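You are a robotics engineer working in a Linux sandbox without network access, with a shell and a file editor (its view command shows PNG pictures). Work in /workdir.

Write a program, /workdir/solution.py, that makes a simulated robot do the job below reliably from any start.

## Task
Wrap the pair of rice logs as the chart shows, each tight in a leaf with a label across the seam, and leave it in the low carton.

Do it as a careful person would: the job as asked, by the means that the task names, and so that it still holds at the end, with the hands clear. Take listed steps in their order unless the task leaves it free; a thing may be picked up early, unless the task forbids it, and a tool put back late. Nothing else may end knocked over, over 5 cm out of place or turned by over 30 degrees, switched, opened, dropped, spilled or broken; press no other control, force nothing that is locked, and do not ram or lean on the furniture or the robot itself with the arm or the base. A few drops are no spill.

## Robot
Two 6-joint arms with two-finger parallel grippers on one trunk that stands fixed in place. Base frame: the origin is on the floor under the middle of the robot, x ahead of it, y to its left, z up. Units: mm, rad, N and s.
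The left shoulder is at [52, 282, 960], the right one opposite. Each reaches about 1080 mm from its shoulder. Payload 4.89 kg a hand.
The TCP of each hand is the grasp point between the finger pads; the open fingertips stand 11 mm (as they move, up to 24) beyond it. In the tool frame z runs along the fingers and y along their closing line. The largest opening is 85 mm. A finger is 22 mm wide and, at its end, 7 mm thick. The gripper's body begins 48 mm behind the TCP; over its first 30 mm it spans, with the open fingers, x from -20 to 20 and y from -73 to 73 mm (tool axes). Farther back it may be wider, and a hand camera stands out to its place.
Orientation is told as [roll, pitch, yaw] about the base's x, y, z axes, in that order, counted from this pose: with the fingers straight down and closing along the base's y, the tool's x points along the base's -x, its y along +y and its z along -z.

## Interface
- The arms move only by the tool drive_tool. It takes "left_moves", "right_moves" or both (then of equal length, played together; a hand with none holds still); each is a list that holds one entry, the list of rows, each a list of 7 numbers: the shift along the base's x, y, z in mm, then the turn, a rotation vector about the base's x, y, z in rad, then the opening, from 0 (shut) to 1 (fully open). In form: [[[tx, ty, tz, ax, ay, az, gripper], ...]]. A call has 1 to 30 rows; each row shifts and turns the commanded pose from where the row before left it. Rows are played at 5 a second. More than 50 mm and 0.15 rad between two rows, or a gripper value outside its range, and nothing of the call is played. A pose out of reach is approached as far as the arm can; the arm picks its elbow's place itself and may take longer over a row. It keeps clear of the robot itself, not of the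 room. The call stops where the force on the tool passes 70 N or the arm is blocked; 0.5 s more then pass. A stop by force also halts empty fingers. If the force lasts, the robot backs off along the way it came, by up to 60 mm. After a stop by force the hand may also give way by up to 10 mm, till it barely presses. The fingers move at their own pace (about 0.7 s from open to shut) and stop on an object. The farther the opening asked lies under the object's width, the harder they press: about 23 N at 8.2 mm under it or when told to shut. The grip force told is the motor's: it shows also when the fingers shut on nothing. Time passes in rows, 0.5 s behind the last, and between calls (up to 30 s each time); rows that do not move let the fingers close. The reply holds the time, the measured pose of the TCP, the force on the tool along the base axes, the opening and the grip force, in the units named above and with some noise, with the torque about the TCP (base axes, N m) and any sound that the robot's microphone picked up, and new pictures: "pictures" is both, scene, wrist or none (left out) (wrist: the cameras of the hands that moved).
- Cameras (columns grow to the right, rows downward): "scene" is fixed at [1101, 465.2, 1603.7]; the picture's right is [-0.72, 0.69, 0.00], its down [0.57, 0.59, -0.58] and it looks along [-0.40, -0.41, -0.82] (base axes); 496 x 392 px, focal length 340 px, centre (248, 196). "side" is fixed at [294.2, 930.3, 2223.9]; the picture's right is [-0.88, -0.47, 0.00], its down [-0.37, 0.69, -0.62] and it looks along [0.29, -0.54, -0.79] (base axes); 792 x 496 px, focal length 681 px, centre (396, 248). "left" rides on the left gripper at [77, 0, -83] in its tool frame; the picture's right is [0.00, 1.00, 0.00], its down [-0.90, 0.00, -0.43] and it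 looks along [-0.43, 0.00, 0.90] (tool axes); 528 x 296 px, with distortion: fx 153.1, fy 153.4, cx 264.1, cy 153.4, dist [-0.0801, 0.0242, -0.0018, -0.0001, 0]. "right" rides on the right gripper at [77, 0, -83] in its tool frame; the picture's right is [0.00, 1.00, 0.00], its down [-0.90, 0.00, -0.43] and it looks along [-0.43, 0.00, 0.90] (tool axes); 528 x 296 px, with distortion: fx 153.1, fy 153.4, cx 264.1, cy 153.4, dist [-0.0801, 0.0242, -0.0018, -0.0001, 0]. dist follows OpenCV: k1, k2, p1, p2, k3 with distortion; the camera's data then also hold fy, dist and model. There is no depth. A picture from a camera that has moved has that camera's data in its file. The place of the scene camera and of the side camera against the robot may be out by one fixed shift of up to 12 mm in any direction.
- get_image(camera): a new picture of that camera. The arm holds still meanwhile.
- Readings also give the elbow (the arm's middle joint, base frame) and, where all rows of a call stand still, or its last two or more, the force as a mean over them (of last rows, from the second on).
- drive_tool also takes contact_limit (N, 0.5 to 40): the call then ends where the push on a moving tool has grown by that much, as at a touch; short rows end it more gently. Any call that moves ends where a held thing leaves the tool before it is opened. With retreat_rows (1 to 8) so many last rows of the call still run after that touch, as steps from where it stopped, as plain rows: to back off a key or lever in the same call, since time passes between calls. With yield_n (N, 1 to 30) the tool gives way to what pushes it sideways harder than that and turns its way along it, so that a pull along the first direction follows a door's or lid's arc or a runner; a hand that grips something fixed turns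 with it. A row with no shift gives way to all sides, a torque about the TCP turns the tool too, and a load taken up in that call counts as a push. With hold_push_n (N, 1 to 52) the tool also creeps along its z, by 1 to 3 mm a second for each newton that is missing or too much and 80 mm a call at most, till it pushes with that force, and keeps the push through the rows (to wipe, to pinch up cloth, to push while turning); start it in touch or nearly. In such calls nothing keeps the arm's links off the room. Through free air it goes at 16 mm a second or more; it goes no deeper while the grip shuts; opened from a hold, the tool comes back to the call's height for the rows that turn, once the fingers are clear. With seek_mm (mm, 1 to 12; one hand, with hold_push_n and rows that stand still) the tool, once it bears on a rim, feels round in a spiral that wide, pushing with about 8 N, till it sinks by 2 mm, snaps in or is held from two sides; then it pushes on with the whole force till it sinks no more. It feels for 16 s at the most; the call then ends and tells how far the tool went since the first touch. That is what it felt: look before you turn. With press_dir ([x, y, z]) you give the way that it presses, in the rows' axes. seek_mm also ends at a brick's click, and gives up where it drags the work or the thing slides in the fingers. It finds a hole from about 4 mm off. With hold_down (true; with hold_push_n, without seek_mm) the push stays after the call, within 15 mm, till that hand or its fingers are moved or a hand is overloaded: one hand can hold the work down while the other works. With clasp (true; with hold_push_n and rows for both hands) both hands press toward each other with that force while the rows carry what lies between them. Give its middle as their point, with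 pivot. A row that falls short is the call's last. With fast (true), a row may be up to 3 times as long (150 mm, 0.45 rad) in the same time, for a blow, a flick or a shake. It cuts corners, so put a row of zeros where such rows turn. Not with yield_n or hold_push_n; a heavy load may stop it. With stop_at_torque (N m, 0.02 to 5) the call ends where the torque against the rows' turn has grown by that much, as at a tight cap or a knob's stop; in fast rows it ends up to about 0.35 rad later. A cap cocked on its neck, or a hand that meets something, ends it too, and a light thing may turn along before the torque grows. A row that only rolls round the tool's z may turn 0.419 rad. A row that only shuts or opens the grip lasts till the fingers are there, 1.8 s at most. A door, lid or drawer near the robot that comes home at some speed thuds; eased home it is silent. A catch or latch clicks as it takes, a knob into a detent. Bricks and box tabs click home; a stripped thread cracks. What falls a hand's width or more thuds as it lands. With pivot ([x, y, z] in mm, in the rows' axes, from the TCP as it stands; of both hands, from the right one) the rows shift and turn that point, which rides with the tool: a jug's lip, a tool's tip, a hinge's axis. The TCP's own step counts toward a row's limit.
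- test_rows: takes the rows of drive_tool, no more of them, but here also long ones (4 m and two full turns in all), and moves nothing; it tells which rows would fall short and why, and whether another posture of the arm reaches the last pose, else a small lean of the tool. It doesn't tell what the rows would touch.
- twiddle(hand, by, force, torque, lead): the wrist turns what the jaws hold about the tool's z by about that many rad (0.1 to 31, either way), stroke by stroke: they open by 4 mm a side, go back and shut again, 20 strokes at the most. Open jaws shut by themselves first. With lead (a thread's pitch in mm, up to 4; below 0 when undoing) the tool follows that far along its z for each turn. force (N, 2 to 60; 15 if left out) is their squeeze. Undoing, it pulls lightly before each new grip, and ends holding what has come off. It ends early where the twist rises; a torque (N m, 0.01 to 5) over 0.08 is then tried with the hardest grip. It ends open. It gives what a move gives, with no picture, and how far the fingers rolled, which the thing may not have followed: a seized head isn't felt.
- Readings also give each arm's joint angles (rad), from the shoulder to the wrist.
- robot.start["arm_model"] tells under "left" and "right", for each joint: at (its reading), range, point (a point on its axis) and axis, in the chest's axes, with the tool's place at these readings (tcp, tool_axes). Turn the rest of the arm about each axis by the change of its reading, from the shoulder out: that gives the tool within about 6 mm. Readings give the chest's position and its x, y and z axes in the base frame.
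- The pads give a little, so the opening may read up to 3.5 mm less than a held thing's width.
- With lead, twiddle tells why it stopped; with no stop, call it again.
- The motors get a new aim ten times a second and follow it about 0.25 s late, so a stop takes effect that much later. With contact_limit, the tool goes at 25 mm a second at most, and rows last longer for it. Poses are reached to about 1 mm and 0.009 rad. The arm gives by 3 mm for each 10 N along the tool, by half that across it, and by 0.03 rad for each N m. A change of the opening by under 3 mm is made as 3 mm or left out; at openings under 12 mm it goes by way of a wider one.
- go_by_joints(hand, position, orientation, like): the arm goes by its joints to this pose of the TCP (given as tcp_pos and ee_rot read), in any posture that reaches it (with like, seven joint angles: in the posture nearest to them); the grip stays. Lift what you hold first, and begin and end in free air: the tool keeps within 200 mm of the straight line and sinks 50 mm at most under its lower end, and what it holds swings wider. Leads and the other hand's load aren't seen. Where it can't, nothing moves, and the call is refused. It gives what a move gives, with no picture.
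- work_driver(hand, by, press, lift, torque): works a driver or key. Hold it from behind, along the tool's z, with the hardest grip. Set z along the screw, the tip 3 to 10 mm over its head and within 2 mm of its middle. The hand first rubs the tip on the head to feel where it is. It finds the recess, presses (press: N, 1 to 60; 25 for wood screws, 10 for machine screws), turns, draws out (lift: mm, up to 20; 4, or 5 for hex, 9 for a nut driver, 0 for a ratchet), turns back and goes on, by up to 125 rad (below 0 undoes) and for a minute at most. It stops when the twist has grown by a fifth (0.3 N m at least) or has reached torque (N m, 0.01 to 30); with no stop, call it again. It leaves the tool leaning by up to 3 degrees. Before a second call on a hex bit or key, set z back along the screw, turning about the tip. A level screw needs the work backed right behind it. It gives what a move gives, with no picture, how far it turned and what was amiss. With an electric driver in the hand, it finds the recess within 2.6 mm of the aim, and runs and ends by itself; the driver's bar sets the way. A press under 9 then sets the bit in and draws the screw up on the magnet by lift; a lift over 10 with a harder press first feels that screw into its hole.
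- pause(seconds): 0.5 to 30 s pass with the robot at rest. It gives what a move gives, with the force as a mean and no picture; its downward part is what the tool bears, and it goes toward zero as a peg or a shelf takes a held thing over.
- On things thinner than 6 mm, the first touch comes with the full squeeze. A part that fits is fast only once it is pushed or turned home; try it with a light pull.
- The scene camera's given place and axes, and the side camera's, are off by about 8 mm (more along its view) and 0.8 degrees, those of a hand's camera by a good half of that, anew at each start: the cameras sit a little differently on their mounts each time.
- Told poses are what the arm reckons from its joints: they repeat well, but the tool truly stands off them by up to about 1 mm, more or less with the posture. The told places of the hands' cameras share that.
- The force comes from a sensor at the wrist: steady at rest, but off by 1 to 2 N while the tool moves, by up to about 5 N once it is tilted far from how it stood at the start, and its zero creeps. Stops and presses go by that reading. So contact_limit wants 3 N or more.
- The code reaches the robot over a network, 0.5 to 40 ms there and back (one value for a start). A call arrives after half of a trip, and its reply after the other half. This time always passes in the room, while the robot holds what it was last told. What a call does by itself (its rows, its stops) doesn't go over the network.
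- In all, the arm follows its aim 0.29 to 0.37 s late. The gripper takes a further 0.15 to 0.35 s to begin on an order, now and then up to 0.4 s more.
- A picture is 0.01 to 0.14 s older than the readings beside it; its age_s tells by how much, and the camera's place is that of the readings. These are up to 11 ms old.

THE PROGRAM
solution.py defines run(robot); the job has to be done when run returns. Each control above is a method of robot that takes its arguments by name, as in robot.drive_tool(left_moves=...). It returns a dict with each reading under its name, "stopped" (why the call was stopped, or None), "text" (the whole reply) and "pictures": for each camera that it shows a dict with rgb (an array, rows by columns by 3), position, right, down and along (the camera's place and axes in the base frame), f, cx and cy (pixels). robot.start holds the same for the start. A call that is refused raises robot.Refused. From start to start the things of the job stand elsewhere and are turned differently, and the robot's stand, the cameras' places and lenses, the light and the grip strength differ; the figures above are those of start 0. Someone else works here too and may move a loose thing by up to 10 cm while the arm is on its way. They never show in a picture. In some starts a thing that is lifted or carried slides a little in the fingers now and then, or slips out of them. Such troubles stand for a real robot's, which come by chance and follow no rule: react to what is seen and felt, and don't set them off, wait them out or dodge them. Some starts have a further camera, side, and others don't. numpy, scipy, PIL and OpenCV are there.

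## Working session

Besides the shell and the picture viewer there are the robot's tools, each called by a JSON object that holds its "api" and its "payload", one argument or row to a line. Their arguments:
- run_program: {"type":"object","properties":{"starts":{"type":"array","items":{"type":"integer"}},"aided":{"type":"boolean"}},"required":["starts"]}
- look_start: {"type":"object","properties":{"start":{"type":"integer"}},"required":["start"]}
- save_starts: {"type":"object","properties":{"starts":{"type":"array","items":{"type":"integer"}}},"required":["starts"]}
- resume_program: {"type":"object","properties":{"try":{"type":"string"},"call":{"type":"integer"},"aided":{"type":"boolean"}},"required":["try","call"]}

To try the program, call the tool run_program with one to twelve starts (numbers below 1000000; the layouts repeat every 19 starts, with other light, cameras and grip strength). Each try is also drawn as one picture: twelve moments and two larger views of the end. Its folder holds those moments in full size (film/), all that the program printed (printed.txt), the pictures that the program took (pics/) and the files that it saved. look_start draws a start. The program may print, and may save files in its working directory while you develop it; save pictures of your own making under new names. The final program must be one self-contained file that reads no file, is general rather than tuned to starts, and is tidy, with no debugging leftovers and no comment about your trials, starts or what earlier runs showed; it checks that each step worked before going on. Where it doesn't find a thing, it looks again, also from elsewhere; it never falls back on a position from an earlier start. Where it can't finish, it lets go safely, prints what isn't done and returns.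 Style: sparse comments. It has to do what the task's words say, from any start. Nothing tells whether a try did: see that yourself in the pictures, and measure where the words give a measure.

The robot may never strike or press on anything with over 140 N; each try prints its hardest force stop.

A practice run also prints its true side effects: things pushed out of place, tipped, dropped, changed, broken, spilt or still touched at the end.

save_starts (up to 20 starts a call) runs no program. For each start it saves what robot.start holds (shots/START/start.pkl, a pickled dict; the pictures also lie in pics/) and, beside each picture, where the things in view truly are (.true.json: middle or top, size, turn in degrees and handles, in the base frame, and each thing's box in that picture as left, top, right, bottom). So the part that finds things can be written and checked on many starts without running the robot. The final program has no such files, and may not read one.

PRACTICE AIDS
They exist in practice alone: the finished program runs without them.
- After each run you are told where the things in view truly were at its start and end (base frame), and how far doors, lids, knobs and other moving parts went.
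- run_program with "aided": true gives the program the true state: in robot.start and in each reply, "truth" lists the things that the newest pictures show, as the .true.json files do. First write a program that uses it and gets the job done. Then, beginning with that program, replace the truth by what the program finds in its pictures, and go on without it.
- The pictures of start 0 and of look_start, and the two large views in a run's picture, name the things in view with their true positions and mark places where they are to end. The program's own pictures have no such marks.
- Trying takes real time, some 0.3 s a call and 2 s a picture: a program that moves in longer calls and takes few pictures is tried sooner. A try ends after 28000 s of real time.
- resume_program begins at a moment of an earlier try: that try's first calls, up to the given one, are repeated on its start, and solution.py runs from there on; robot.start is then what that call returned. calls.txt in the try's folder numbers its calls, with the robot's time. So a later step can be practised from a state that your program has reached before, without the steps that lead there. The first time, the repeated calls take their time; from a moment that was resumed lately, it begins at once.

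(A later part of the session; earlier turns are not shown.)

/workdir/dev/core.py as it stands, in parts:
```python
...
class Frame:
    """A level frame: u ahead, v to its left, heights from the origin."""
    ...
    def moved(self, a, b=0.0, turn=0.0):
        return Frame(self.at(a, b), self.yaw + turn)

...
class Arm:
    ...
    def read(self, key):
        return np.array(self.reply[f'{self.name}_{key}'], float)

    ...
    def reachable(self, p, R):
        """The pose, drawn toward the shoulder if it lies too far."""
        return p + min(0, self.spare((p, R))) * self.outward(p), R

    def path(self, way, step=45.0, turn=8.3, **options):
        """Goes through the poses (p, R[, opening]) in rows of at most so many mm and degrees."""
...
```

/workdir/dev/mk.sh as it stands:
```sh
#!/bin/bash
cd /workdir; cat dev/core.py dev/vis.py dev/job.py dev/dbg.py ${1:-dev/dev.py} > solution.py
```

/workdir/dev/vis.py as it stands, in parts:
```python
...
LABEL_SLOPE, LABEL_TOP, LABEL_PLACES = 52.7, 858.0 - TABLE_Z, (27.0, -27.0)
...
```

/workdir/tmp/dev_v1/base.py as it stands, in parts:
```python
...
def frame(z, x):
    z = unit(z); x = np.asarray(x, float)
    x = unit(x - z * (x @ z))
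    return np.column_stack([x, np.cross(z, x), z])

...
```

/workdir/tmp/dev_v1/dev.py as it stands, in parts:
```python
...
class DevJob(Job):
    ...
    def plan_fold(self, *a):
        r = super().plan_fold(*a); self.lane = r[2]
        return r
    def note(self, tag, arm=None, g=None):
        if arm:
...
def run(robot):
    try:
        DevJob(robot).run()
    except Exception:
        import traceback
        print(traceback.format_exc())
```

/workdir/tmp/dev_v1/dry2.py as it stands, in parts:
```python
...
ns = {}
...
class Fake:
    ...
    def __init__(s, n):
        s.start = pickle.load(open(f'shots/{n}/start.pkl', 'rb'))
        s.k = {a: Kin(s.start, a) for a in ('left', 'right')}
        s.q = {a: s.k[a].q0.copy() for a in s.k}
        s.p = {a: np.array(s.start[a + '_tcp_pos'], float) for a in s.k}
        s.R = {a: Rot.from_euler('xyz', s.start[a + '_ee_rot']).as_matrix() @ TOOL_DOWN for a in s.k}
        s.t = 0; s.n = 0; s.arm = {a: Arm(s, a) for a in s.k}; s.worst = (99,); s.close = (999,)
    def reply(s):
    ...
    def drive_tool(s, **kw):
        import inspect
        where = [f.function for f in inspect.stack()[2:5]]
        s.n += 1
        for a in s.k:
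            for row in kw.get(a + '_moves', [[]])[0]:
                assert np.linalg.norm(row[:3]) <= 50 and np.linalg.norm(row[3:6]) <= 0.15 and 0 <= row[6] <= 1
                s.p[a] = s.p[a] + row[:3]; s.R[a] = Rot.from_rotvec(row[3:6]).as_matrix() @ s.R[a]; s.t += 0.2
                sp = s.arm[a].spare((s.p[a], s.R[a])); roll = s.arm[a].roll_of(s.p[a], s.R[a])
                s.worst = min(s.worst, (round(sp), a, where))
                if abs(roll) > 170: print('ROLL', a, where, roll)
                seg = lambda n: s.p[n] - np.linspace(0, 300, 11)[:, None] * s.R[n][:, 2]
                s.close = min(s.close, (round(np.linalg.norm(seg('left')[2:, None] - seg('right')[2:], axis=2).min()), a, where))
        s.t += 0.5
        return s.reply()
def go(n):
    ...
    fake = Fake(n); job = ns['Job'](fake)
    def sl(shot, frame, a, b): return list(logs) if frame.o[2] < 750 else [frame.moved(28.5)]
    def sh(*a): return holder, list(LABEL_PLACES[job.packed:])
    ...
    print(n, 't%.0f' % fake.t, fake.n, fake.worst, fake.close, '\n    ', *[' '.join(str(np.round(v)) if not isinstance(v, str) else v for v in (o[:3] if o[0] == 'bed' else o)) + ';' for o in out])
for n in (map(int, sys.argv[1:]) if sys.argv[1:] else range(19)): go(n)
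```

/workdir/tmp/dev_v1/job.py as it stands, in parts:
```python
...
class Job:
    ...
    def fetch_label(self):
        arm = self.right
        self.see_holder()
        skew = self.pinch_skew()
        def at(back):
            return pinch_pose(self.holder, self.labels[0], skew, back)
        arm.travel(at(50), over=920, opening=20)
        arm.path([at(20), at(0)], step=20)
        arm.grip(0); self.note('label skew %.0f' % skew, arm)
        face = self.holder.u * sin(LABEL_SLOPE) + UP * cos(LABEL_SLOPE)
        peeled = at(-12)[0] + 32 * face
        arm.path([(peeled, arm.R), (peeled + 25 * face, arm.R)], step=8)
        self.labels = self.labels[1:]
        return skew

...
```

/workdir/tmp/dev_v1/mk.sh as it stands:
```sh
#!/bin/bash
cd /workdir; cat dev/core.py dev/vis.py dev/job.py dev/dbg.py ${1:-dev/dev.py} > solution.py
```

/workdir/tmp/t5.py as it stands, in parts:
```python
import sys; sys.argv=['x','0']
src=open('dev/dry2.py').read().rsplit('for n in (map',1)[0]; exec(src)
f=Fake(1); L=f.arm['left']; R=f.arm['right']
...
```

{"api": "run_program", "payload": {
  "starts": [210,211,224,228],
  "aided": true
}}

```text
start 210: the program ran to its end; ended at 4 s after 3 calls; force stops 0; side effects: none; picture: runs/021_start210/film.png
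truly, at the start (base frame, mm): low carton top [727.0, -326.0, 744.0], turned -90.0 degrees; long banana leaf middle [846.0, -6.0, 765.0], its own corners [[932.0, 20.0, 765.0], [768.0, 38.0, 765.0], [760.0, -31.0, 765.0], [924.0, -49.0, 765.0]], 100% lying open; long banana leaf middle [833.0, -125.0, 765.0], its own corners [[919.0, -99.0, 765.0], [755.0, -81.0, 765.0], [747.0, -151.0, 765.0], [911.0, -169.0, 765.0]], 100% lying open; sticky rice log middle [768.0, 198.0, 760.0], turned -8.0 degrees; sticky rice log middle [837.0, 188.0, 760.0], turned -8.0 degrees; sticky label middle [908.0, -400.0, 834.0], its own corners [[887.0, -411.0, 858.0], [913.0, -423.0, 858.0], [929.0, -390.0, 809.0], [903.0, -378.0, 809.0]], 70% lying open; sticky label middle [957.0, -423.0, 834.0], its own corners [[936.0, -434.0, 858.0], [962.0, -446.0, 858.0], [977.0, -412.0, 809.0], [952.0, -401.0, 809.0]], 69% lying open; low carton middle [727.0, -326.0, 760.0], turned -90.0 degrees; small blue tray middle [803.0, 193.0, 745.0], turned -98.0 degrees
truly, at the end (base frame, mm): low carton top [727.0, -326.0, 744.0], turned -90.0 degrees; long banana leaf middle [846.0, -6.0, 765.0], its own corners [[932.0, 20.0, 765.0], [768.0, 38.0, 765.0], [760.0, -31.0, 765.0], [924.0, -49.0, 765.0]], 100% lying open; long banana leaf middle [833.0, -125.0, 765.0], its own corners [[919.0, -99.0, 765.0], [755.0, -81.0, 765.0], [747.0, -151.0, 765.0], [911.0, -169.0, 765.0]], 100% lying open; sticky rice log middle [768.0, 198.0, 760.0], turned -8.0 degrees; sticky rice log middle [837.0, 188.0, 760.0], turned -8.0 degrees; sticky label middle [908.0, -400.0, 834.0], its own corners [[887.0, -411.0, 858.0], [913.0, -423.0, 858.0], [929.0, -390.0, 809.0], [903.0, -378.0, 809.0]], 70%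 lying open; sticky label middle [957.0, -423.0, 834.0], its own corners [[936.0, -434.0, 858.0], [962.0, -446.0, 858.0], [977.0, -412.0, 809.0], [952.0, -401.0, 809.0]], 69% lying open; low carton middle [727.0, -326.0, 760.0], turned -90.0 degrees; small blue tray middle [803.0, 193.0, 745.0], turned -98.0 degrees; wrapping board middle [867.0, -68.0, 752.0], turned -96.0 degrees; label holder middle [962.0, -350.0, 791.0], turned -25.0 degrees

start 211: the program ran to its end; ended at 3 s after 3 calls; force stops 0; side effects: none; picture: runs/021_start211/film.png
truly, at the start (base frame, mm): low carton top [735.0, -309.0, 744.0], turned -106.0 degrees; long banana leaf middle [815.0, 48.0, 765.0], its own corners [[898.0, 83.0, 765.0], [733.0, 82.0, 765.0], [733.0, 13.0, 765.0], [898.0, 13.0, 765.0]], 100% lying open; long banana leaf middle [816.0, -72.0, 765.0], its own corners [[898.0, -37.0, 765.0], [733.0, -37.0, 765.0], [733.0, -107.0, 765.0], [898.0, -107.0, 765.0]], 100% lying open; sticky rice log middle [812.0, 266.0, 760.0], turned -18.0 degrees; sticky rice log middle [878.0, 244.0, 760.0], turned -18.0 degrees; sticky label middle [990.0, -290.0, 834.0], its own corners [[974.0, -307.0, 858.0], [1002.0, -309.0, 858.0], [1005.0, -272.0, 809.0], [977.0, -270.0, 809.0]], 71% lying open; sticky label middle [1044.0, -293.0, 834.0], its own corners [[1028.0, -311.0, 858.0], [1056.0, -313.0, 858.0], [1059.0, -276.0, 809.0], [1031.0, -274.0, 809.0]], 71% lying open; small blue tray middle [845.0, 255.0, 745.0], turned -108.0 degrees; low carton middle [735.0, -309.0, 760.0], turned -106.0 degrees; wrapping board middle [843.0, -12.0, 752.0], turned -90.0 degrees
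truly, at the end (base frame, mm): low carton top [735.0, -309.0, 744.0], turned -106.0 degrees; long banana leaf middle [815.0, 48.0, 765.0], its own corners [[898.0, 83.0, 765.0], [733.0, 82.0, 765.0], [733.0, 13.0, 765.0], [898.0, 13.0, 765.0]], 100% lying open; long banana leaf middle [816.0, -72.0, 765.0], its own corners [[898.0, -37.0, 765.0], [733.0, -37.0, 765.0], [733.0, -107.0, 765.0], [898.0, -107.0, 765.0]], 100% lying open; sticky rice log middle [812.0, 266.0, 760.0], turned -18.0 degrees; sticky rice log middle [878.0, 244.0, 760.0], turned -18.0 degrees; sticky label middle [990.0, -290.0, 834.0], its own corners [[974.0, -307.0, 858.0], [1002.0, -309.0, 858.0], [1005.0, -272.0, 809.0], [977.0, -270.0, 809.0]], 71% lying open; sticky label middle [1044.0, -293.0, 834.0], its own corners [[1028.0, -311.0, 858.0], [1056.0, -313.0, 858.0], [1059.0, -276.0, 809.0], [1031.0, -274.0, 809.0]], 71% lying open; low carton middle [735.0, -309.0, 760.0], turned -106.0 degrees; small blue tray middle [845.0, 255.0, 745.0], turned -108.0 degrees; wrapping board middle [843.0, -12.0, 752.0], turned -90.0 degrees; wrapping chart middle [1076.0, 225.0, 873.0], turned -92.0 degrees

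start 224: the program ran to its end; ended at 5 s after 3 calls; force stops 0; side effects: none; picture: runs/021_start224/film.png
truly, at the start (base frame, mm): low carton top [761.0, -61.0, 744.0], turned -87.0 degrees; long banana leaf middle [809.0, 287.0, 765.0], its own corners [[889.0, 327.0, 765.0], [724.0, 318.0, 765.0], [728.0, 248.0, 765.0], [893.0, 257.0, 765.0]], 100% lying open; long banana leaf middle [815.0, 167.0, 765.0], its own corners [[895.0, 207.0, 765.0], [731.0, 198.0, 765.0], [734.0, 128.0, 765.0], [899.0, 137.0, 765.0]], 100% lying open; sticky rice log middle [750.0, 493.0, 760.0], turned 2.0 degrees; sticky rice log middle [820.0, 495.0, 760.0], turned 2.0 degrees; sticky label middle [886.0, -100.0, 834.0], its own corners [[863.0, -108.0, 858.0], [886.0, -124.0, 858.0], [908.0, -93.0, 809.0], [885.0, -77.0, 809.0]], 73% lying open; sticky label middle [930.0, -131.0, 834.0], its own corners [[908.0, -138.0, 858.0], [931.0, -154.0, 858.0], [952.0, -124.0, 809.0], [929.0, -108.0, 809.0]], 73% lying open; small blue tray middle [785.0, 494.0, 745.0], turned -88.0 degrees; wrapping board middle [839.0, 229.0, 752.0], turned -87.0 degrees; low carton middle [761.0, -61.0, 760.0], turned -87.0 degrees; wrapping chart middle [1110.0, 363.0, 873.0], turned -101.0 degrees
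truly, at the end (base frame, mm): low carton top [761.0, -61.0, 744.0], turned -87.0 degrees; long banana leaf middle [809.0, 287.0, 765.0], its own corners [[889.0, 327.0, 765.0], [724.0, 318.0, 765.0], [728.0, 248.0, 765.0], [893.0, 257.0, 765.0]], 100% lying open; long banana leaf middle [815.0, 167.0, 765.0], its own corners [[895.0, 207.0, 765.0], [731.0, 198.0, 765.0], [734.0, 128.0, 765.0], [899.0, 137.0, 765.0]], 100% lying open; sticky rice log middle [750.0, 493.0, 760.0], turned 2.0 degrees; sticky rice log middle [820.0, 495.0, 760.0], turned 2.0 degrees; sticky label middle [886.0, -100.0, 834.0], its own corners [[863.0, -108.0, 858.0], [886.0, -124.0, 858.0], [908.0, -93.0, 809.0], [885.0, -77.0, 809.0]], 73% lying open; sticky label middle [930.0, -131.0, 834.0], its own corners [[908.0, -138.0, 858.0], [931.0, -154.0, 858.0], [952.0, -124.0, 809.0], [929.0, -108.0, 809.0]], 73% lying open; wrapping board middle [839.0, 229.0, 752.0], turned -87.0 degrees; low carton middle [761.0, -61.0, 760.0], turned -87.0 degrees; label holder middle [947.0, -59.0, 791.0], turned -35.0 degrees; wrapping chart middle [1110.0, 363.0, 873.0], turned -101.0 degrees; small blue tray middle [785.0, 494.0, 745.0], turned -88.0 degrees

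start 228: the program ran to its end; ended at 4 s after 3 calls; force stops 0; side effects: none; picture: runs/021_start228/film.png
truly, at the start (base frame, mm): low carton top [732.0, -216.0, 744.0], turned -65.0 degrees; long banana leaf middle [794.0, 118.0, 765.0], its own corners [[879.0, 146.0, 765.0], [714.0, 159.0, 765.0], [709.0, 89.0, 765.0], [874.0, 77.0, 765.0]], 100% lying open; long banana leaf middle [785.0, -2.0, 765.0], its own corners [[870.0, 27.0, 765.0], [705.0, 39.0, 765.0], [700.0, -30.0, 765.0], [865.0, -43.0, 765.0]], 100% lying open; sticky rice log middle [785.0, 368.0, 760.0], turned 2.0 degrees; sticky rice log middle [855.0, 371.0, 760.0], turned 2.0 degrees; sticky label middle [892.0, -253.0, 834.0], its own corners [[871.0, -263.0, 858.0], [896.0, -276.0, 858.0], [913.0, -243.0, 809.0], [888.0, -230.0, 809.0]], 73% lying open; sticky label middle [941.0, -277.0, 834.0], its own corners [[920.0, -288.0, 858.0], [945.0, -300.0, 858.0], [961.0, -267.0, 809.0], [936.0, -254.0, 809.0]], 70% lying open; small blue tray middle [820.0, 370.0, 745.0], turned -88.0 degrees; low carton middle [732.0, -216.0, 760.0], turned -65.0 degrees; wrapping board middle [817.0, 56.0, 752.0], turned -94.0 degrees
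truly, at the end (base frame, mm): low carton top [732.0, -216.0, 744.0], turned -65.0 degrees; long banana leaf middle [794.0, 118.0, 765.0], its own corners [[879.0, 146.0, 765.0], [714.0, 159.0, 765.0], [709.0, 89.0, 765.0], [874.0, 77.0, 765.0]], 100% lying open; long banana leaf middle [785.0, -2.0, 765.0], its own corners [[870.0, 27.0, 765.0], [705.0, 39.0, 765.0], [700.0, -30.0, 765.0], [865.0, -43.0, 765.0]], 100% lying open; sticky rice log middle [785.0, 368.0, 760.0], turned 2.0 degrees; sticky rice log middle [855.0, 371.0, 760.0], turned 2.0 degrees; sticky label middle [892.0, -253.0, 834.0], its own corners [[871.0, -263.0, 858.0], [896.0, -276.0, 858.0], [913.0, -243.0, 809.0], [888.0, -230.0, 809.0]], 73% lying open; sticky label middle [941.0, -277.0, 834.0], its own corners [[920.0, -288.0, 858.0], [945.0, -300.0, 858.0], [961.0, -267.0, 809.0], [936.0, -254.0, 809.0]], 70% lying open; wrapping board middle [817.0, 56.0, 752.0], turned -94.0 degrees; low carton middle [732.0, -216.0, 760.0], turned -65.0 degrees; small blue tray middle [820.0, 370.0, 745.0], turned -88.0 degrees; wrapping chart middle [1075.0, 243.0, 873.0], turned -90.0 degrees
```

```bash
cd /workdir && cat runs/021_start210/log.txt
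```

```text
Traceback (most recent call last):
  File "solution.py", line 1219, in run
    DevJob(robot).run()
    ~~~~~~~~~~~~~~~~~^^
  File "solution.py", line 1151, in run
    self.survey()
    ~~~~~~~~~~~^^
  File "solution.py", line 738, in survey
    overview, leaves = self.find(left, 'pair of leaves', pair, left.view(WORK_SPOT, 280), WORK_SPOT)
                       ~~~~~~~~~^^^^^^^^^^^^^^^^^^^^^^^^^^^^^^^^^^^^^^^^^^^^^^^^^^^^^^^^^^^^^^^^^^^^
  File "solution.py", line 715, in find
    found = spot(self.look(arm, name))
                 ~~~~~~~~~^^^^^^^^^^^
  File "solution.py", line 1186, in look
    r['t'], r[arm.name + '_tcp_pos']]) + '\n')
    ~^^^^^
KeyError: 't'
```

```bash
cd /workdir && sed -i "s/r\['t'\], r\[arm.name + '_tcp_pos'\]\]/arm.reply['t'], r['pictures'][arm.name]['position']]/" dev/dev.py && sed -i "s/r\['pictures'\]\[arm.name\]\['position'\]\]/list(map(float, r['pictures'][arm.name]['position']))]/" dev/dev.py && python3 - <<'E'
s=open('dev/dry2.py').read()
i=s.index("    def sl(shot"); j=s.index("for n in (map")
s=s[:i]+'''    st = dict(strokes=0)
    def sl(shot, frame, a, b):
        if a == (-70, 70): return []
        return list(logs[len(job.packed):]) if frame.o[2] < 750 else [frame.moved(28.5)]
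    def sh(*a): return holder, list(LABEL_PLACES[len(job.packed):])
    def sb(shot, guess): return guess
    sh.fit = (0, 0); sb.fit = 0
    out = []
    stroke = job.stroke
    def counted(*a): st['strokes'] += 1; return stroke(*a)
    job.stroke = counted
    job.look = lambda *a: None
    ns.update(spot_leaves=lambda s: lv[len(job.packed):], align=lambda s, f, *a, **k: (f, 1), spot_logs=sl, spot_carton=lambda *a: Frame((*c['centre'][:2], 740), c['yaw']),
              spot_blue=lambda s: holder, spot_holder=sh, spot_roll=lambda s, g, *a: g, spot_board=sb, supported=lambda s, b, t: t, spot_label=lambda s, g: g,
              tail_of=lambda *a: (45, 28, 15, 15, 15, 15)[st['strokes'] % 6], label_turn=lambda *a: 180 if st['strokes'] % 6 else 0,
              print=lambda *a, **k: out.append(a))
    job.note = lambda tag, *a: out.append((tag,)) if tag.split()[0] in ('lane', 'carry', 'label') else None
    job.run()
    print(n, 't%.0f' % fake.t, fake.n, fake.worst, fake.close, '\\n    ', *[' '.join(map(str, o)) + ';' for o in out])
'''+s[j:]
s=s.replace("s.p[a] = s.p[a] + row[:3];","s.w[a] = row[6] * 85; s.p[a] = s.p[a] + row[:3];").replace("s.t = 0; s.n = 0;","s.w = {a: 85 for a in s.k}; s.t = 0; s.n = 0;")
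s=s.replace("        return r\n    def get_image","        for a in s.k: r[a + '_gripper_width'] = s.w[a] + 1; r[a + '_gripper_force'] = 5\n        return r\n    def get_image")
s=s.replace("inspect.stack()[2:5]","inspect.stack(0)[2:5]")
open('dev/dry2.py','w').write(s)
E
dev/mk.sh; python3 dev/dry2.py 2>&1 | cut -c1-220
```

```text
0 t381 229 (14, 'right', ['feel', 'carry', 'pack']) (141, 'right', ['grip', 'put_label', 'make_roll']) 
     lane [-36.  68.] -94 left 0; label skew 0; carry right 0; lane [-36.  52.] -97 left 0; label skew 0; carry right 0;
1 t396 233 (0, 'right', ['tuck', 'roll_up', 'wrap_log']) (141, 'right', ['grip', 'put_label', 'make_roll']) 
     lane [-32.  68.] -115 right 2; label skew 0; carry right 0; lane [-32.  68.] -115 right 0; label skew 0; carry right 0;
2 t389 230 (0, 'right', ['travel', 'put_label', 'make_roll']) (141, 'right', ['grip', 'put_label', 'make_roll']) 
     lane [-28.  68.] -112 left 0; label skew 6; carry right 0; lane [-20.  36.] -115 right 0; label skew 17; carry right 0;
3 t373 225 (-8, 'right', ['fetch_label', 'put_label', 'make_roll']) (141, 'right', ['grip', 'put_label', 'make_roll']) 
     lane [-36.  68.] -103 left 0; label skew 0; carry left 0; lane [-36.  12.] -106 left 0; label skew 4; carry left 0;
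4 t381 229 (0, 'left', ['tuck', 'roll_up', 'wrap_log']) (141, 'right', ['grip', 'put_label', 'make_roll']) 
     lane [-36.  68.] -109 left 0; label skew 0; carry right 0; lane [-28.  60.] -112 left 0; label skew 8; carry right 0;
5 t394 233 (9, 'left', ['lay_log', 'make_bed', 'roll_up']) (141, 'right', ['grip', 'put_label', 'make_roll']) 
     lane [-32.  68.] -109 left 0; label skew 0; carry right 0; lane [-24.  12.] -112 right 0; label skew 0; carry right 0;
6 t384 228 (-20, 'right', ['fetch_label', 'put_label', 'make_roll']) (141, 'right', ['grip', 'put_label', 'make_roll']) 
     lane [-36.  68.] -106 left 0; label skew 0; carry right 0; lane [-28.  60.] -109 left 0; label skew 6; carry right 0;
7 t385 231 (0, 'right', ['travel', 'find', 'carry']) (141, 'right', ['grip', 'put_label', 'make_roll']) 
     lane [-12.  68.] -97 left 0; label skew 0; carry right 20; lane [-36.  12.] -103 left 0; label skew 0; carry right 2;
8 t386 229 (-21, 'right', ['fetch_label', 'put_label', 'make_roll']) (141, 'right', ['grip', 'put_label', 'make_roll']) 
     lane [-28.  68.] -106 left 0; label skew 0; carry right 0; lane [-36.  60.] -106 left 0; label skew 9; carry right 0;
9 t373 224 (11, 'right', ['put_label', 'make_roll', 'run']) (141, 'right', ['grip', 'put_label', 'make_roll']) 
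     lane [-16.  68.] -100 left 0; label skew 0; carry left 0; lane [-36.  12.] -106 left 0; label skew 0; carry left 0;
10 t370 224 (0, 'left', ['travel', 'find', 'pack']) (141, 'right', ['grip', 'put_label', 'make_roll']) 
     lane [-36.  68.] -88 left 0; label skew 0; carry left 5; lane [-36.  60.] -88 left 0; label skew 0; carry left 0;
11 t384 229 (-7, 'right', ['fetch_label', 'put_label', 'make_roll']) (141, 'right', ['grip', 'put_label', 'make_roll']) 
     lane [-24.  68.] -103 left 0; label skew 0; carry right 21; lane [-36.  12.] -106 left 0; label skew 0; carry right 2;
12 t396 232 (5, 'left', ['travel', 'park', 'roll_up']) (141, 'right', ['grip', 'put_label', 'make_roll']) 
     lane [-12.  60.] -121 left 0; label skew 0; carry right 0; lane [-16.  12.] -109 right 0; label skew 0; carry right 0;
13 t386 229 (-23, 'right', ['fetch_label', 'put_label', 'make_roll']) (141, 'right', ['grip', 'put_label', 'make_roll']) 
     lane [-32.  68.] -103 left 0; label skew 0; carry right 0; lane [-16.  36.] -112 left 0; label skew 5; carry right 0;
14 t382 228 (0, 'left', ['tuck', 'roll_up', 'wrap_log']) (141, 'right', ['grip', 'put_label', 'make_roll']) 
     lane [-4. 60.] -124 left 0; label skew 0; carry right 0; lane [-16.  36.] -106 left 0; label skew 0; carry right 0;
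15 t374 226 (2, 'right', ['put_label', 'make_roll', 'run']) (141, 'right', ['grip', 'put_label', 'make_roll']) 
     lane [-20.  68.] -88 left 0; label skew 0; carry left 0; lane [-36.  12.] -91 left 0; label skew 0; carry left 0;
16 t394 232 (5, 'right', ['travel', 'fetch_label', 'put_label']) (141, 'right', ['grip', 'put_label', 'make_roll']) 
     lane [-20.  60.] -118 left 0; label skew 0; carry right 0; lane [-16.  12.] -115 right 0; label skew 9; carry right 0;
17 t386 230 (-14, 'right', ['fetch_label', 'put_label', 'make_roll']) (141, 'right', ['grip', 'put_label', 'make_roll']) 
     lane [-24.  68.] -94 left 0; label skew 0; carry right 5; lane [-36.  52.] -94 left 0; label skew 0; carry right 0;
18 t379 227 (14, 'left', ['tuck', 'roll_up', 'wrap_log']) (141, 'right', ['grip', 'put_label', 'make_roll']) 
     lane [-36.  68.] -97 left 0; label skew 0; carry right 0; lane [-32.  44.] -100 left 0; label skew 0; carry right 0;
```

```bash
cd /workdir && python3 - <<'E'
s=open('dev/job.py').read()
s=s.replace("arm.path([(peeled, arm.R), (peeled + 25 * face, arm.R)], step=8)","arm.path([arm.reachable(peeled + d * face, arm.R) for d in (0, 25)], step=8)")
open('dev/job.py','w').write(s)
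E
dev/mk.sh; python3 dev/dry2.py 6 8 13 2>&1 | cut -c1-220
```

```text
6 t384 228 (0, 'left', ['tuck', 'roll_up', 'wrap_log']) (141, 'right', ['grip', 'put_label', 'make_roll']) 
     lane [-36.  68.] -106 left 0; label skew 0; carry right 0; lane [-28.  60.] -109 left 0; label skew 6; carry right 0;
8 t386 229 (0, 'left', ['tuck', 'roll_up', 'wrap_log']) (141, 'right', ['grip', 'put_label', 'make_roll']) 
     lane [-28.  68.] -106 left 0; label skew 0; carry right 0; lane [-36.  60.] -106 left 0; label skew 9; carry right 0;
13 t385 229 (0, 'left', ['tuck', 'roll_up', 'wrap_log']) (141, 'right', ['grip', 'put_label', 'make_roll']) 
     lane [-32.  68.] -103 left 0; label skew 0; carry right 0; lane [-16.  36.] -112 left 0; label skew 5; carry right 0;
```

{"api": "run_program", "payload": {
  "starts": [210,211,224,228],
  "aided": true
}}

```text
start 210: the program ran to its end; ended at 167 s after 115 calls; force stops 0; side effects: none; picture: runs/022_start210/film.png
truly, at the start (base frame, mm): low carton top [727.0, -326.0, 744.0], turned -90.0 degrees; long banana leaf middle [846.0, -6.0, 765.0], its own corners [[932.0, 20.0, 765.0], [768.0, 38.0, 765.0], [760.0, -31.0, 765.0], [924.0, -49.0, 765.0]], 100% lying open; long banana leaf middle [833.0, -125.0, 765.0], its own corners [[919.0, -99.0, 765.0], [755.0, -81.0, 765.0], [747.0, -151.0, 765.0], [911.0, -169.0, 765.0]], 100% lying open; sticky rice log middle [768.0, 198.0, 760.0], turned -8.0 degrees; sticky rice log middle [837.0, 188.0, 760.0], turned -8.0 degrees; sticky label middle [908.0, -400.0, 834.0], its own corners [[887.0, -411.0, 858.0], [913.0, -423.0, 858.0], [929.0, -390.0, 809.0], [903.0, -378.0, 809.0]], 70% lying open; sticky label middle [957.0, -423.0, 834.0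], its own corners [[936.0, -434.0, 858.0], [962.0, -446.0, 858.0], [977.0, -412.0, 809.0], [952.0, -401.0, 809.0]], 69% lying open; low carton middle [727.0, -326.0, 760.0], turned -90.0 degrees; small blue tray middle [803.0, 193.0, 745.0], turned -98.0 degrees
truly, at the end (base frame, mm): low carton top [727.0, -326.0, 744.0], turned -90.0 degrees; long banana leaf middle [846.0, -6.0, 765.0], its own corners [[932.0, 20.0, 765.0], [768.0, 38.0, 765.0], [760.0, -31.0, 765.0], [924.0, -49.0, 765.0]], 100% lying open; long banana leaf middle [833.0, -125.0, 765.0], its own corners [[919.0, -99.0, 765.0], [755.0, -81.0, 765.0], [747.0, -151.0, 765.0], [911.0, -169.0, 765.0]], 100% lying open; sticky rice log middle [768.0, 198.0, 760.0], turned -8.0 degrees; sticky rice log middle [837.0, 188.0, 760.0], turned -8.0 degrees; sticky label middle [908.0, -400.0, 834.0], its own corners [[887.0, -411.0, 858.0], [913.0, -423.0, 858.0], [929.0, -390.0, 809.0], [903.0, -378.0, 809.0]], 70% lying open; sticky label middle [957.0, -423.0, 834.0], its own corners [[936.0, -434.0, 858.0], [962.0, -446.0, 858.0], [977.0, -412.0, 809.0], [952.0, -401.0, 809.0]], 69% lying open; low carton middle [727.0, -326.0, 760.0], turned -90.0 degrees; wrapping board middle [867.0, -68.0, 752.0], turned -96.0 degrees; label holder middle [962.0, -350.0, 791.0], turned -25.0 degrees; small blue tray middle [803.0, 193.0, 745.0], turned -98.0 degrees

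start 211: the program ran to its end; ended at 261 s after 189 calls; force stops 0; side effects: none; picture: runs/022_start211/film.png
truly, at the start (base frame, mm): low carton top [735.0, -309.0, 744.0], turned -106.0 degrees; long banana leaf middle [815.0, 48.0, 765.0], its own corners [[898.0, 83.0, 765.0], [733.0, 82.0, 765.0], [733.0, 13.0, 765.0], [898.0, 13.0, 765.0]], 100% lying open; long banana leaf middle [816.0, -72.0, 765.0], its own corners [[898.0, -37.0, 765.0], [733.0, -37.0, 765.0], [733.0, -107.0, 765.0], [898.0, -107.0, 765.0]], 100% lying open; sticky rice log middle [812.0, 266.0, 760.0], turned -18.0 degrees; sticky rice log middle [878.0, 244.0, 760.0], turned -18.0 degrees; sticky label middle [990.0, -290.0, 834.0], its own corners [[974.0, -307.0, 858.0], [1002.0, -309.0, 858.0], [1005.0, -272.0, 809.0], [977.0, -270.0, 809.0]], 71% lying open; sticky label middle [1044.0, -293.0, 834.0], its own corners [[1028.0, -311.0, 858.0], [1056.0, -313.0, 858.0], [1059.0, -276.0, 809.0], [1031.0, -274.0, 809.0]], 71% lying open; small blue tray middle [845.0, 255.0, 745.0], turned -108.0 degrees; low carton middle [735.0, -309.0, 760.0], turned -106.0 degrees; wrapping board middle [843.0, -12.0, 752.0], turned -90.0 degrees
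truly, at the end (base frame, mm): low carton top [735.0, -309.0, 744.0], turned -106.0 degrees; long banana leaf middle [820.0, 51.0, 783.0], its own corners [[863.0, 54.0, 783.0], [847.0, 37.0, 800.0], [786.0, 70.0, 798.0], [802.0, 87.0, 786.0]], 31% lying open; long banana leaf middle [816.0, -72.0, 765.0], its own corners [[898.0, -37.0, 765.0], [733.0, -38.0, 765.0], [733.0, -108.0, 765.0], [898.0, -107.0, 765.0]], 100% lying open; sticky rice log middle [818.0, 45.0, 782.0], turned 64.0 degrees; sticky rice log middle [878.0, 245.0, 760.0], turned -18.0 degrees; sticky label middle [815.0, 43.0, 767.0], its own corners [[815.0, 9.0, 765.0], [789.0, 22.0, 765.0], [813.0, 72.0, 778.0], [838.0, 59.0, 779.0]], 100% lying open; sticky label middle [1044.0, -293.0, 834.0], its own corners [[1028.0, -311.0, 858.0], [1056.0, -313.0, 858.0], [1059.0, -276.0, 809.0], [1031.0, -274.0, 809.0]], 71% lying open; wrapping board middle [843.0, -12.0, 752.0], turned -90.0 degrees; small blue tray middle [845.0, 256.0, 745.0], turned -108.0 degrees; wrapping chart middle [1076.0, 225.0, 873.0], turned -92.0 degrees; low carton middle [735.0, -309.0, 760.0], turned -106.0 degrees; label holder middle [1021.0, -223.0, 791.0], turned -4.0 degrees

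start 224: the program ran to its end; ended at 385 s after 258 calls; force stops 0; side effects: none; picture: runs/022_start224/film.png
truly, at the start (base frame, mm): low carton top [761.0, -61.0, 744.0], turned -87.0 degrees; long banana leaf middle [809.0, 287.0, 765.0], its own corners [[889.0, 327.0, 765.0], [724.0, 318.0, 765.0], [728.0, 248.0, 765.0], [893.0, 257.0, 765.0]], 100% lying open; long banana leaf middle [815.0, 167.0, 765.0], its own corners [[895.0, 207.0, 765.0], [731.0, 198.0, 765.0], [734.0, 128.0, 765.0], [899.0, 137.0, 765.0]], 100% lying open; sticky rice log middle [750.0, 493.0, 760.0], turned 2.0 degrees; sticky rice log middle [820.0, 495.0, 760.0], turned 2.0 degrees; sticky label middle [886.0, -100.0, 834.0], its own corners [[863.0, -108.0, 858.0], [886.0, -124.0, 858.0], [908.0, -93.0, 809.0], [885.0, -77.0, 809.0]], 73% lying open; sticky label middle [930.0, -131.0, 834.0], its own corners [[908.0, -138.0, 858.0], [931.0, -154.0, 858.0], [952.0, -124.0, 809.0], [929.0, -108.0, 809.0]], 73% lying open; small blue tray middle [785.0, 494.0, 745.0], turned -88.0 degrees; wrapping board middle [839.0, 229.0, 752.0], turned -87.0 degrees; low carton middle [761.0, -61.0, 760.0], turned -87.0 degrees; wrapping chart middle [1110.0, 363.0, 873.0], turned -101.0 degrees
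truly, at the end (base frame, mm): low carton top [761.0, -61.0, 744.0], turned -87.0 degrees; long banana leaf middle [762.0, -93.0, 763.0], its own corners [[799.0, -87.0, 783.0], [794.0, -96.0, 746.0], [724.0, -102.0, 747.0], [729.0, -89.0, 782.0]], 26% lying open; long banana leaf middle [804.0, 283.0, 767.0], its own corners [[842.0, 203.0, 765.0], [835.0, 366.0, 769.0], [766.0, 362.0, 765.0], [772.0, 201.0, 765.0]], 100% lying open; sticky rice log middle [762.0, -89.0, 762.0], turned -88.0 degrees; sticky rice log middle [802.0, 255.0, 782.0], turned -90.0 degrees; sticky label middle [760.0, -83.0, 770.0], its own corners [[774.0, -74.0, 749.0], [746.0, -76.0, 750.0], [747.0, -107.0, 774.0], [775.0, -105.0, 774.0]], 63% lying open; sticky label middle [930.0, -131.0, 834.0], its own corners [[908.0, -138.0, 858.0], [931.0, -154.0, 858.0], [952.0, -124.0, 809.0], [929.0, -108.0, 809.0]], 73% lying open; wrapping board middle [839.0, 229.0, 752.0], turned -87.0 degrees; small blue tray middle [785.0, 495.0, 745.0], turned -88.0 degrees; wrapping chart middle [1110.0, 363.0, 873.0], turned -101.0 degrees; low carton middle [761.0, -61.0, 760.0], turned -87.0 degrees; label holder middle [947.0, -59.0, 791.0], turned -35.0 degrees

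start 228: the program ran to its end; ended at 322 s after 221 calls; force stops 0; side effects: wr label is still touched; picture: runs/022_start228/film.png
truly, at the start (base frame, mm): low carton top [732.0, -216.0, 744.0], turned -65.0 degrees; long banana leaf middle [794.0, 118.0, 765.0], its own corners [[879.0, 146.0, 765.0], [714.0, 159.0, 765.0], [709.0, 89.0, 765.0], [874.0, 77.0, 765.0]], 100% lying open; long banana leaf middle [785.0, -2.0, 765.0], its own corners [[870.0, 27.0, 765.0], [705.0, 39.0, 765.0], [700.0, -30.0, 765.0], [865.0, -43.0, 765.0]], 100% lying open; sticky rice log middle [785.0, 368.0, 760.0], turned 2.0 degrees; sticky rice log middle [855.0, 371.0, 760.0], turned 2.0 degrees; sticky label middle [892.0, -253.0, 834.0], its own corners [[871.0, -263.0, 858.0], [896.0, -276.0, 858.0], [913.0, -243.0, 809.0], [888.0, -230.0, 809.0]], 73% lying open; sticky label middle [941.0, -277.0, 834.0], its own corners [[920.0, -288.0, 858.0], [945.0, -300.0, 858.0], [961.0, -267.0, 809.0], [936.0, -254.0, 809.0]], 70% lying open; small blue tray middle [820.0, 370.0, 745.0], turned -88.0 degrees; low carton middle [732.0, -216.0, 760.0], turned -65.0 degrees; wrapping board middle [817.0, 56.0, 752.0], turned -94.0 degrees
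truly, at the end (base frame, mm): low carton top [732.0, -216.0, 744.0], turned -65.0 degrees; long banana leaf middle [630.0, 382.0, 863.0], its own corners [[652.0, 388.0, 947.0], [669.0, 412.0, 793.0], [601.0, 398.0, 785.0], [586.0, 371.0, 938.0]], 21% lying open; long banana leaf middle [785.0, -2.0, 765.0], its own corners [[870.0, 27.0, 765.0], [705.0, 39.0, 765.0], [700.0, -31.0, 765.0], [865.0, -43.0, 765.0]], 100% lying open; sticky rice log middle [848.0, 129.0, 781.0], turned 95.0 degrees; sticky rice log middle [855.0, 371.0, 760.0], turned 2.0 degrees; sticky label middle [618.0, 381.0, 942.0], its own corners [[627.0, 386.0, 975.0], [601.0, 378.0, 971.0], [610.0, 375.0, 910.0], [637.0, 382.0, 914.0]], 15% lying open; sticky label middle [941.0, -277.0, 834.0], its own corners [[920.0, -288.0, 858.0], [945.0, -300.0, 858.0], [961.0, -267.0, 809.0], [936.0, -254.0, 809.0]], 70% lying open; small blue tray middle [820.0, 370.0, 745.0], turned -88.0 degrees; low carton middle [732.0, -216.0, 760.0], turned -65.0 degrees
```

```bash
cd /workdir && head -c 1500 runs/022_start210/log.txt; echo; echo == 211; cut -c1-200 runs/022_start211/log.txt | head -60
```

```text
cal 1.00
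board [ 0.2 -0.2  0. ] 0.1 fit 0.79
cal 1.00
Trying again: the log is not in sight
trouble
Trying again: the left hand missed its grip
trouble
Trying again: the log is not in sight
trouble
Trying again: the log is not in sight
trouble
Trying again: the log is not in sight
trouble
Trying again: the log is not in sight
trouble
Traceback (most recent call last):
  File "solution.py", line 1219, in run
    DevJob(robot).run()
    ~~~~~~~~~~~~~~~~~^^
  File "solution.py", line 1153, in run
    self.make_roll(leaves_left)
    ~~~~~~~~~~~~~~^^^^^^^^^^^^^
  File "solution.py", line 1148, in make_roll
    raise Trouble('too many tries')
<run_path>.Trouble: too many tries


== 211
cal 1.00
board [-0.2  0.1  0. ] -0.0 fit 0.83
cal 1.00
log t56 Fz1 w56.2 g5
bed fit 0.99
bed [29.1  3.7] 0.8
lane [-24.  60.] -115 left 0
fold t82 Fz1 w34.9 g11 | in(19/21 h4 b-2) out(53/53 h0 b-1) top 35 log(2 0 h17) box 34
hung t84 Fz-1 w34.9 g12 | in(19/21 h74 b-2) out(18/19 h2 b-1) top 105 log(1 0 h87) box 33
hung t87 Fz-1 w34.9 g12 | in(102/103 h90 b-3) out(91/96 h15 b5) top 120 log(84 1 h102) box 33
hung t90 Fz-0 w34.9 g11 | in(42/45 h48 b-3) out(66/70 h0 b6) top 79 log(26 1 h60) box 34
hung t94 Fz1 w35.6 g15 | in(-0/7 h7 b-4) out(38/41 h0 b3) top 52 log(-0 -0 h31) box 47
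hung t96 Fz4 w35.3 g13 | in(-4/-0 h1 b-4) out(37/39 h0 b3) top 39 log(-7 1 h18) box 46
drawn t98 Fz4 w35.3 g13 | in(-19/-15 h1 b-4) out(28/30 h0 b3) top 39 log(-22 1 h18) box 45
hung t100 Fz2 w42.1 g0 | in(-19/-14 h1 b-4) out(28/30 h0 b3) top 37 log(-21 0 h18) box 46
roll [-22.9   1.2] yaw -1.3 tail 51 turn 180 fit 1.00 0.92 | in(-19/-14 h0 b-4) out(28/30 h0 b3) top 37 log(-17 1 h17) box 47
Trying again: stopped in row 1 (left hand): the held thing left the tool; the commanded pose is now the measured one
trouble | in(-19/-14 h0 b-4) out(28/30 h0 b3) top 38 log(-17 1 h17) box 46
roll [-22.9   1.7] yaw -1.4 tail 50 turn 180 fit 1.00 0.92 | in(-21/-16 h1 b-4) out(27/29 h0 b3) top 37 log(-19 1 h17) box 47
Trying again: stopped in row 1 (left hand): the held thing left the tool; the commanded pose is now the measured one
trouble | in(-21/-16 h1 b-3) out(27/29 h0 b3) top 37 log(-19 2 h17) box 47
roll [-24.7   2.2] yaw -0.9 tail 50 turn 180 fit 1.00 0.86 | in(-22/-17 h1 b-3) out(25/27 h0 b4) top 37 log(-20 2 h17) box 47
take t142 Fz3 w36.0 g13
roll [-7.4  0.6] yaw -0.3 tail 28 turn 180 fit 1.00 0.94 | in(-25/-22 h6 b-3) out(19/22 h0 b5) top 36 log(-8 3 h18) box 34
take t154 Fz-0 w36.4 g15
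roll [-44.4   0.6] yaw 0.5 tail 16 turn 180 fit 1.00 0.90 | in(-61/-62 h22 b-2) out(-32/-29 h0 b4) top 39 log(-44 3 h18) box 47
label skew 6 t170 Fz0 w1.1 g43
roll [-44.6   0.6] yaw 0.1 tail 17 turn 180 fit 1.00 0.95 | in(-61/-62 h22 b-2) out(-32/-29 h0 b4) top 39 log(-44 3 h18) box 47 label(40/40 h12 b-1)(-20/-20 h0 b-2)
laid (array([-20.2,  -1.3]), np.float64(-0.9)) fit 1.00 1.00 | in(-61/-62 h22 b-2) out(-32/-29 h0 b4) top 39 log(-44 3 h18) box 47 label(40/40 h12 b-1)(-20/-20 h0 b-2)
take t187 Fz-0 w36.7 g21
hung t189 Fz-2 w36.4 g19 | in(-25/-25 h42 b-5) out(-27/-29 h0 b2) top 63 log(-6 0 h43) box 46 label(40/39 h12 b-1)(-20/-20 h0 b-2)
landed t192 Fz4 w36.4 g19 | in(-35/-35 h20 b-4) out(-27/-32 h1 b3) top 40 log(-16 2 h20) box 47 label(39/39 h12 b-1)(-21/-21 h0 b-1)
hung t193 Fz1 w37.1 g22 | in(-27/-30 h24 b-4) out(-29/-35 h1 b3) top 38 log(-12 1 h18) box 46 label(33/33 h20 b-1)(-23/-23 h0 b-1)
hung t193 Fz1 w37.1 g22 | in(-27/-30 h24 b-4) out(-29/-35 h1 b3) top 38 log(-12 1 h18) box 46 label(39/39 h0 b-1)(-23/-23 h0 b-1)
hung t193 Fz1 w37.1 g22 | in(-27/-30 h24 b-4) out(-29/-35 h1 b3) top 38 log(-11 1 h18) box 46 label(39/39 h0 b-1)(-23/-23 h0 b-1)
hung t202 Fz2 w36.0 g16 | in(-8/-12 h34 b-5) out(-27/-32 h16 b3) top 37 log(-0 -0 h18) box 38 label(37/37 h3 b-2)(-21/-20 h12 b-1)
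roll [-5.   0.1] yaw -12.8 tail 28 turn 180 fit 0.93 0.80 | in(-4/-9 h33 b-5) out(-25/-30 h18 b3) top 36 log(1 1 h17) box 34 label(38/37 h0 b-2)(-20/-19 h12 b-1)
Trying again: stopped in row 8 (left hand): the force on the tool changed by as much as was asked; the commanded pose now lies on the row's line, as far along as the tool got
trouble | in(-1/-5 h34 b-4) out(-24/-28 h20 b3) top 37 log(3 0 h17) box 35 label(38/37 h0 b-2)(-19/-17 h14 b-1)
roll [-3.9  0.2] yaw -10.1 tail 29 turn 180 fit 1.00 0.73 | in(-1/-6 h34 b-5) out(-24/-28 h20 b3) top 37 log(3 0 h17) box 35 label(38/37 h0 b-2)(-19/-17 h14 b-1)
roll [-3.6  0.1] yaw -10.7 tail 29 turn 180 fit 1.00 0.80 | in(-1/-6 h34 b-5) out(-24/-28 h20 b3) top 37 log(3 0 h17) box 35 label(38/37 h0 b-2)(-19/-17 h14 b-1)
Trying again: stopped in row 8 (left hand): the force on the tool changed by as much as was asked; the commanded pose now lies on the row's line, as far along as the tool got
trouble | in(1/-4 h34 b-5) out(-22/-25 h22 b3) top 38 log(4 1 h17) box 36 label(37/37 h0 b-2)(-18/-16 h16 b-1)
roll [-4.4  0.3] yaw -11.7 tail 30 turn 180 fit 1.00 0.82 | in(-2/-6 h34 b-5) out(-24/-29 h19 b2) top 36 log(3 0 h17) box 34 label(38/37 h0 b-2)(-20/-17 h13 b-1)
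roll [-4.4  0.2] yaw -11.5 tail 30 turn 180 fit 0.97 0.78 | in(-2/-6 h34 b-5) out(-24/-29 h19 b2) top 36 log(3 0 h17) box 34 label(38/37 h0 b-2)(-20/-17 h13 b-1)
Trying again: stopped in row 8 (left hand): the force on the tool changed by as much as was asked; the commanded pose now lies on the row's line, as far along as the tool got
trouble | in(-0/-4 h34 b-5) out(-23/-26 h21 b2) top 37 log(4 1 h17) box 35 label(38/37 h0 b-2)(-18/-17 h14 b-1)
roll [-4.8  1.4] yaw -13.1 tail 31 turn 180 fit 1.00 0.78 | in(-2/-6 h34 b-5) out(-24/-29 h18 b2) top 36 log(3 0 h17) box 34 label(38/37 h0 b-2)(-20/-17 h13 b-1)
roll [-4.9  2.1] yaw -13.4 tail 32 turn 180 fit 0.97 0.76 | in(-2/-6 h34 b-5) out(-24/-29 h18 b2) top 36 log(3 0 h17) box 34 label(38/37 h0 b-2)(-20/-17 h13 b-1)
Trying again: stopped in row 8 (left hand): the force on the tool changed by as much as was asked; the commanded pose now lies on the row's line, as far along as the tool got
trouble | in(-0/-4 h34 b-4) out(-24/-27 h20 b3) top 36 log(4 1 h17) box 34 label(38/37 h0 b-2)(-19/-17 h14 b-1)
Traceback (most recent call last):
  File "solution.py", line 1219, in run
    DevJob(robot).run()
    ~~~~~~~~~~~~~~~~~^^
  File "solution.py", line 1153, in run
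    self.make_roll(leaves_left)
    ~~~~~~~~~~~~~~^^^^^^^^^^^^^
  File "solution.py", line 1148, in make_roll
    raise Trouble('too many tries')
```

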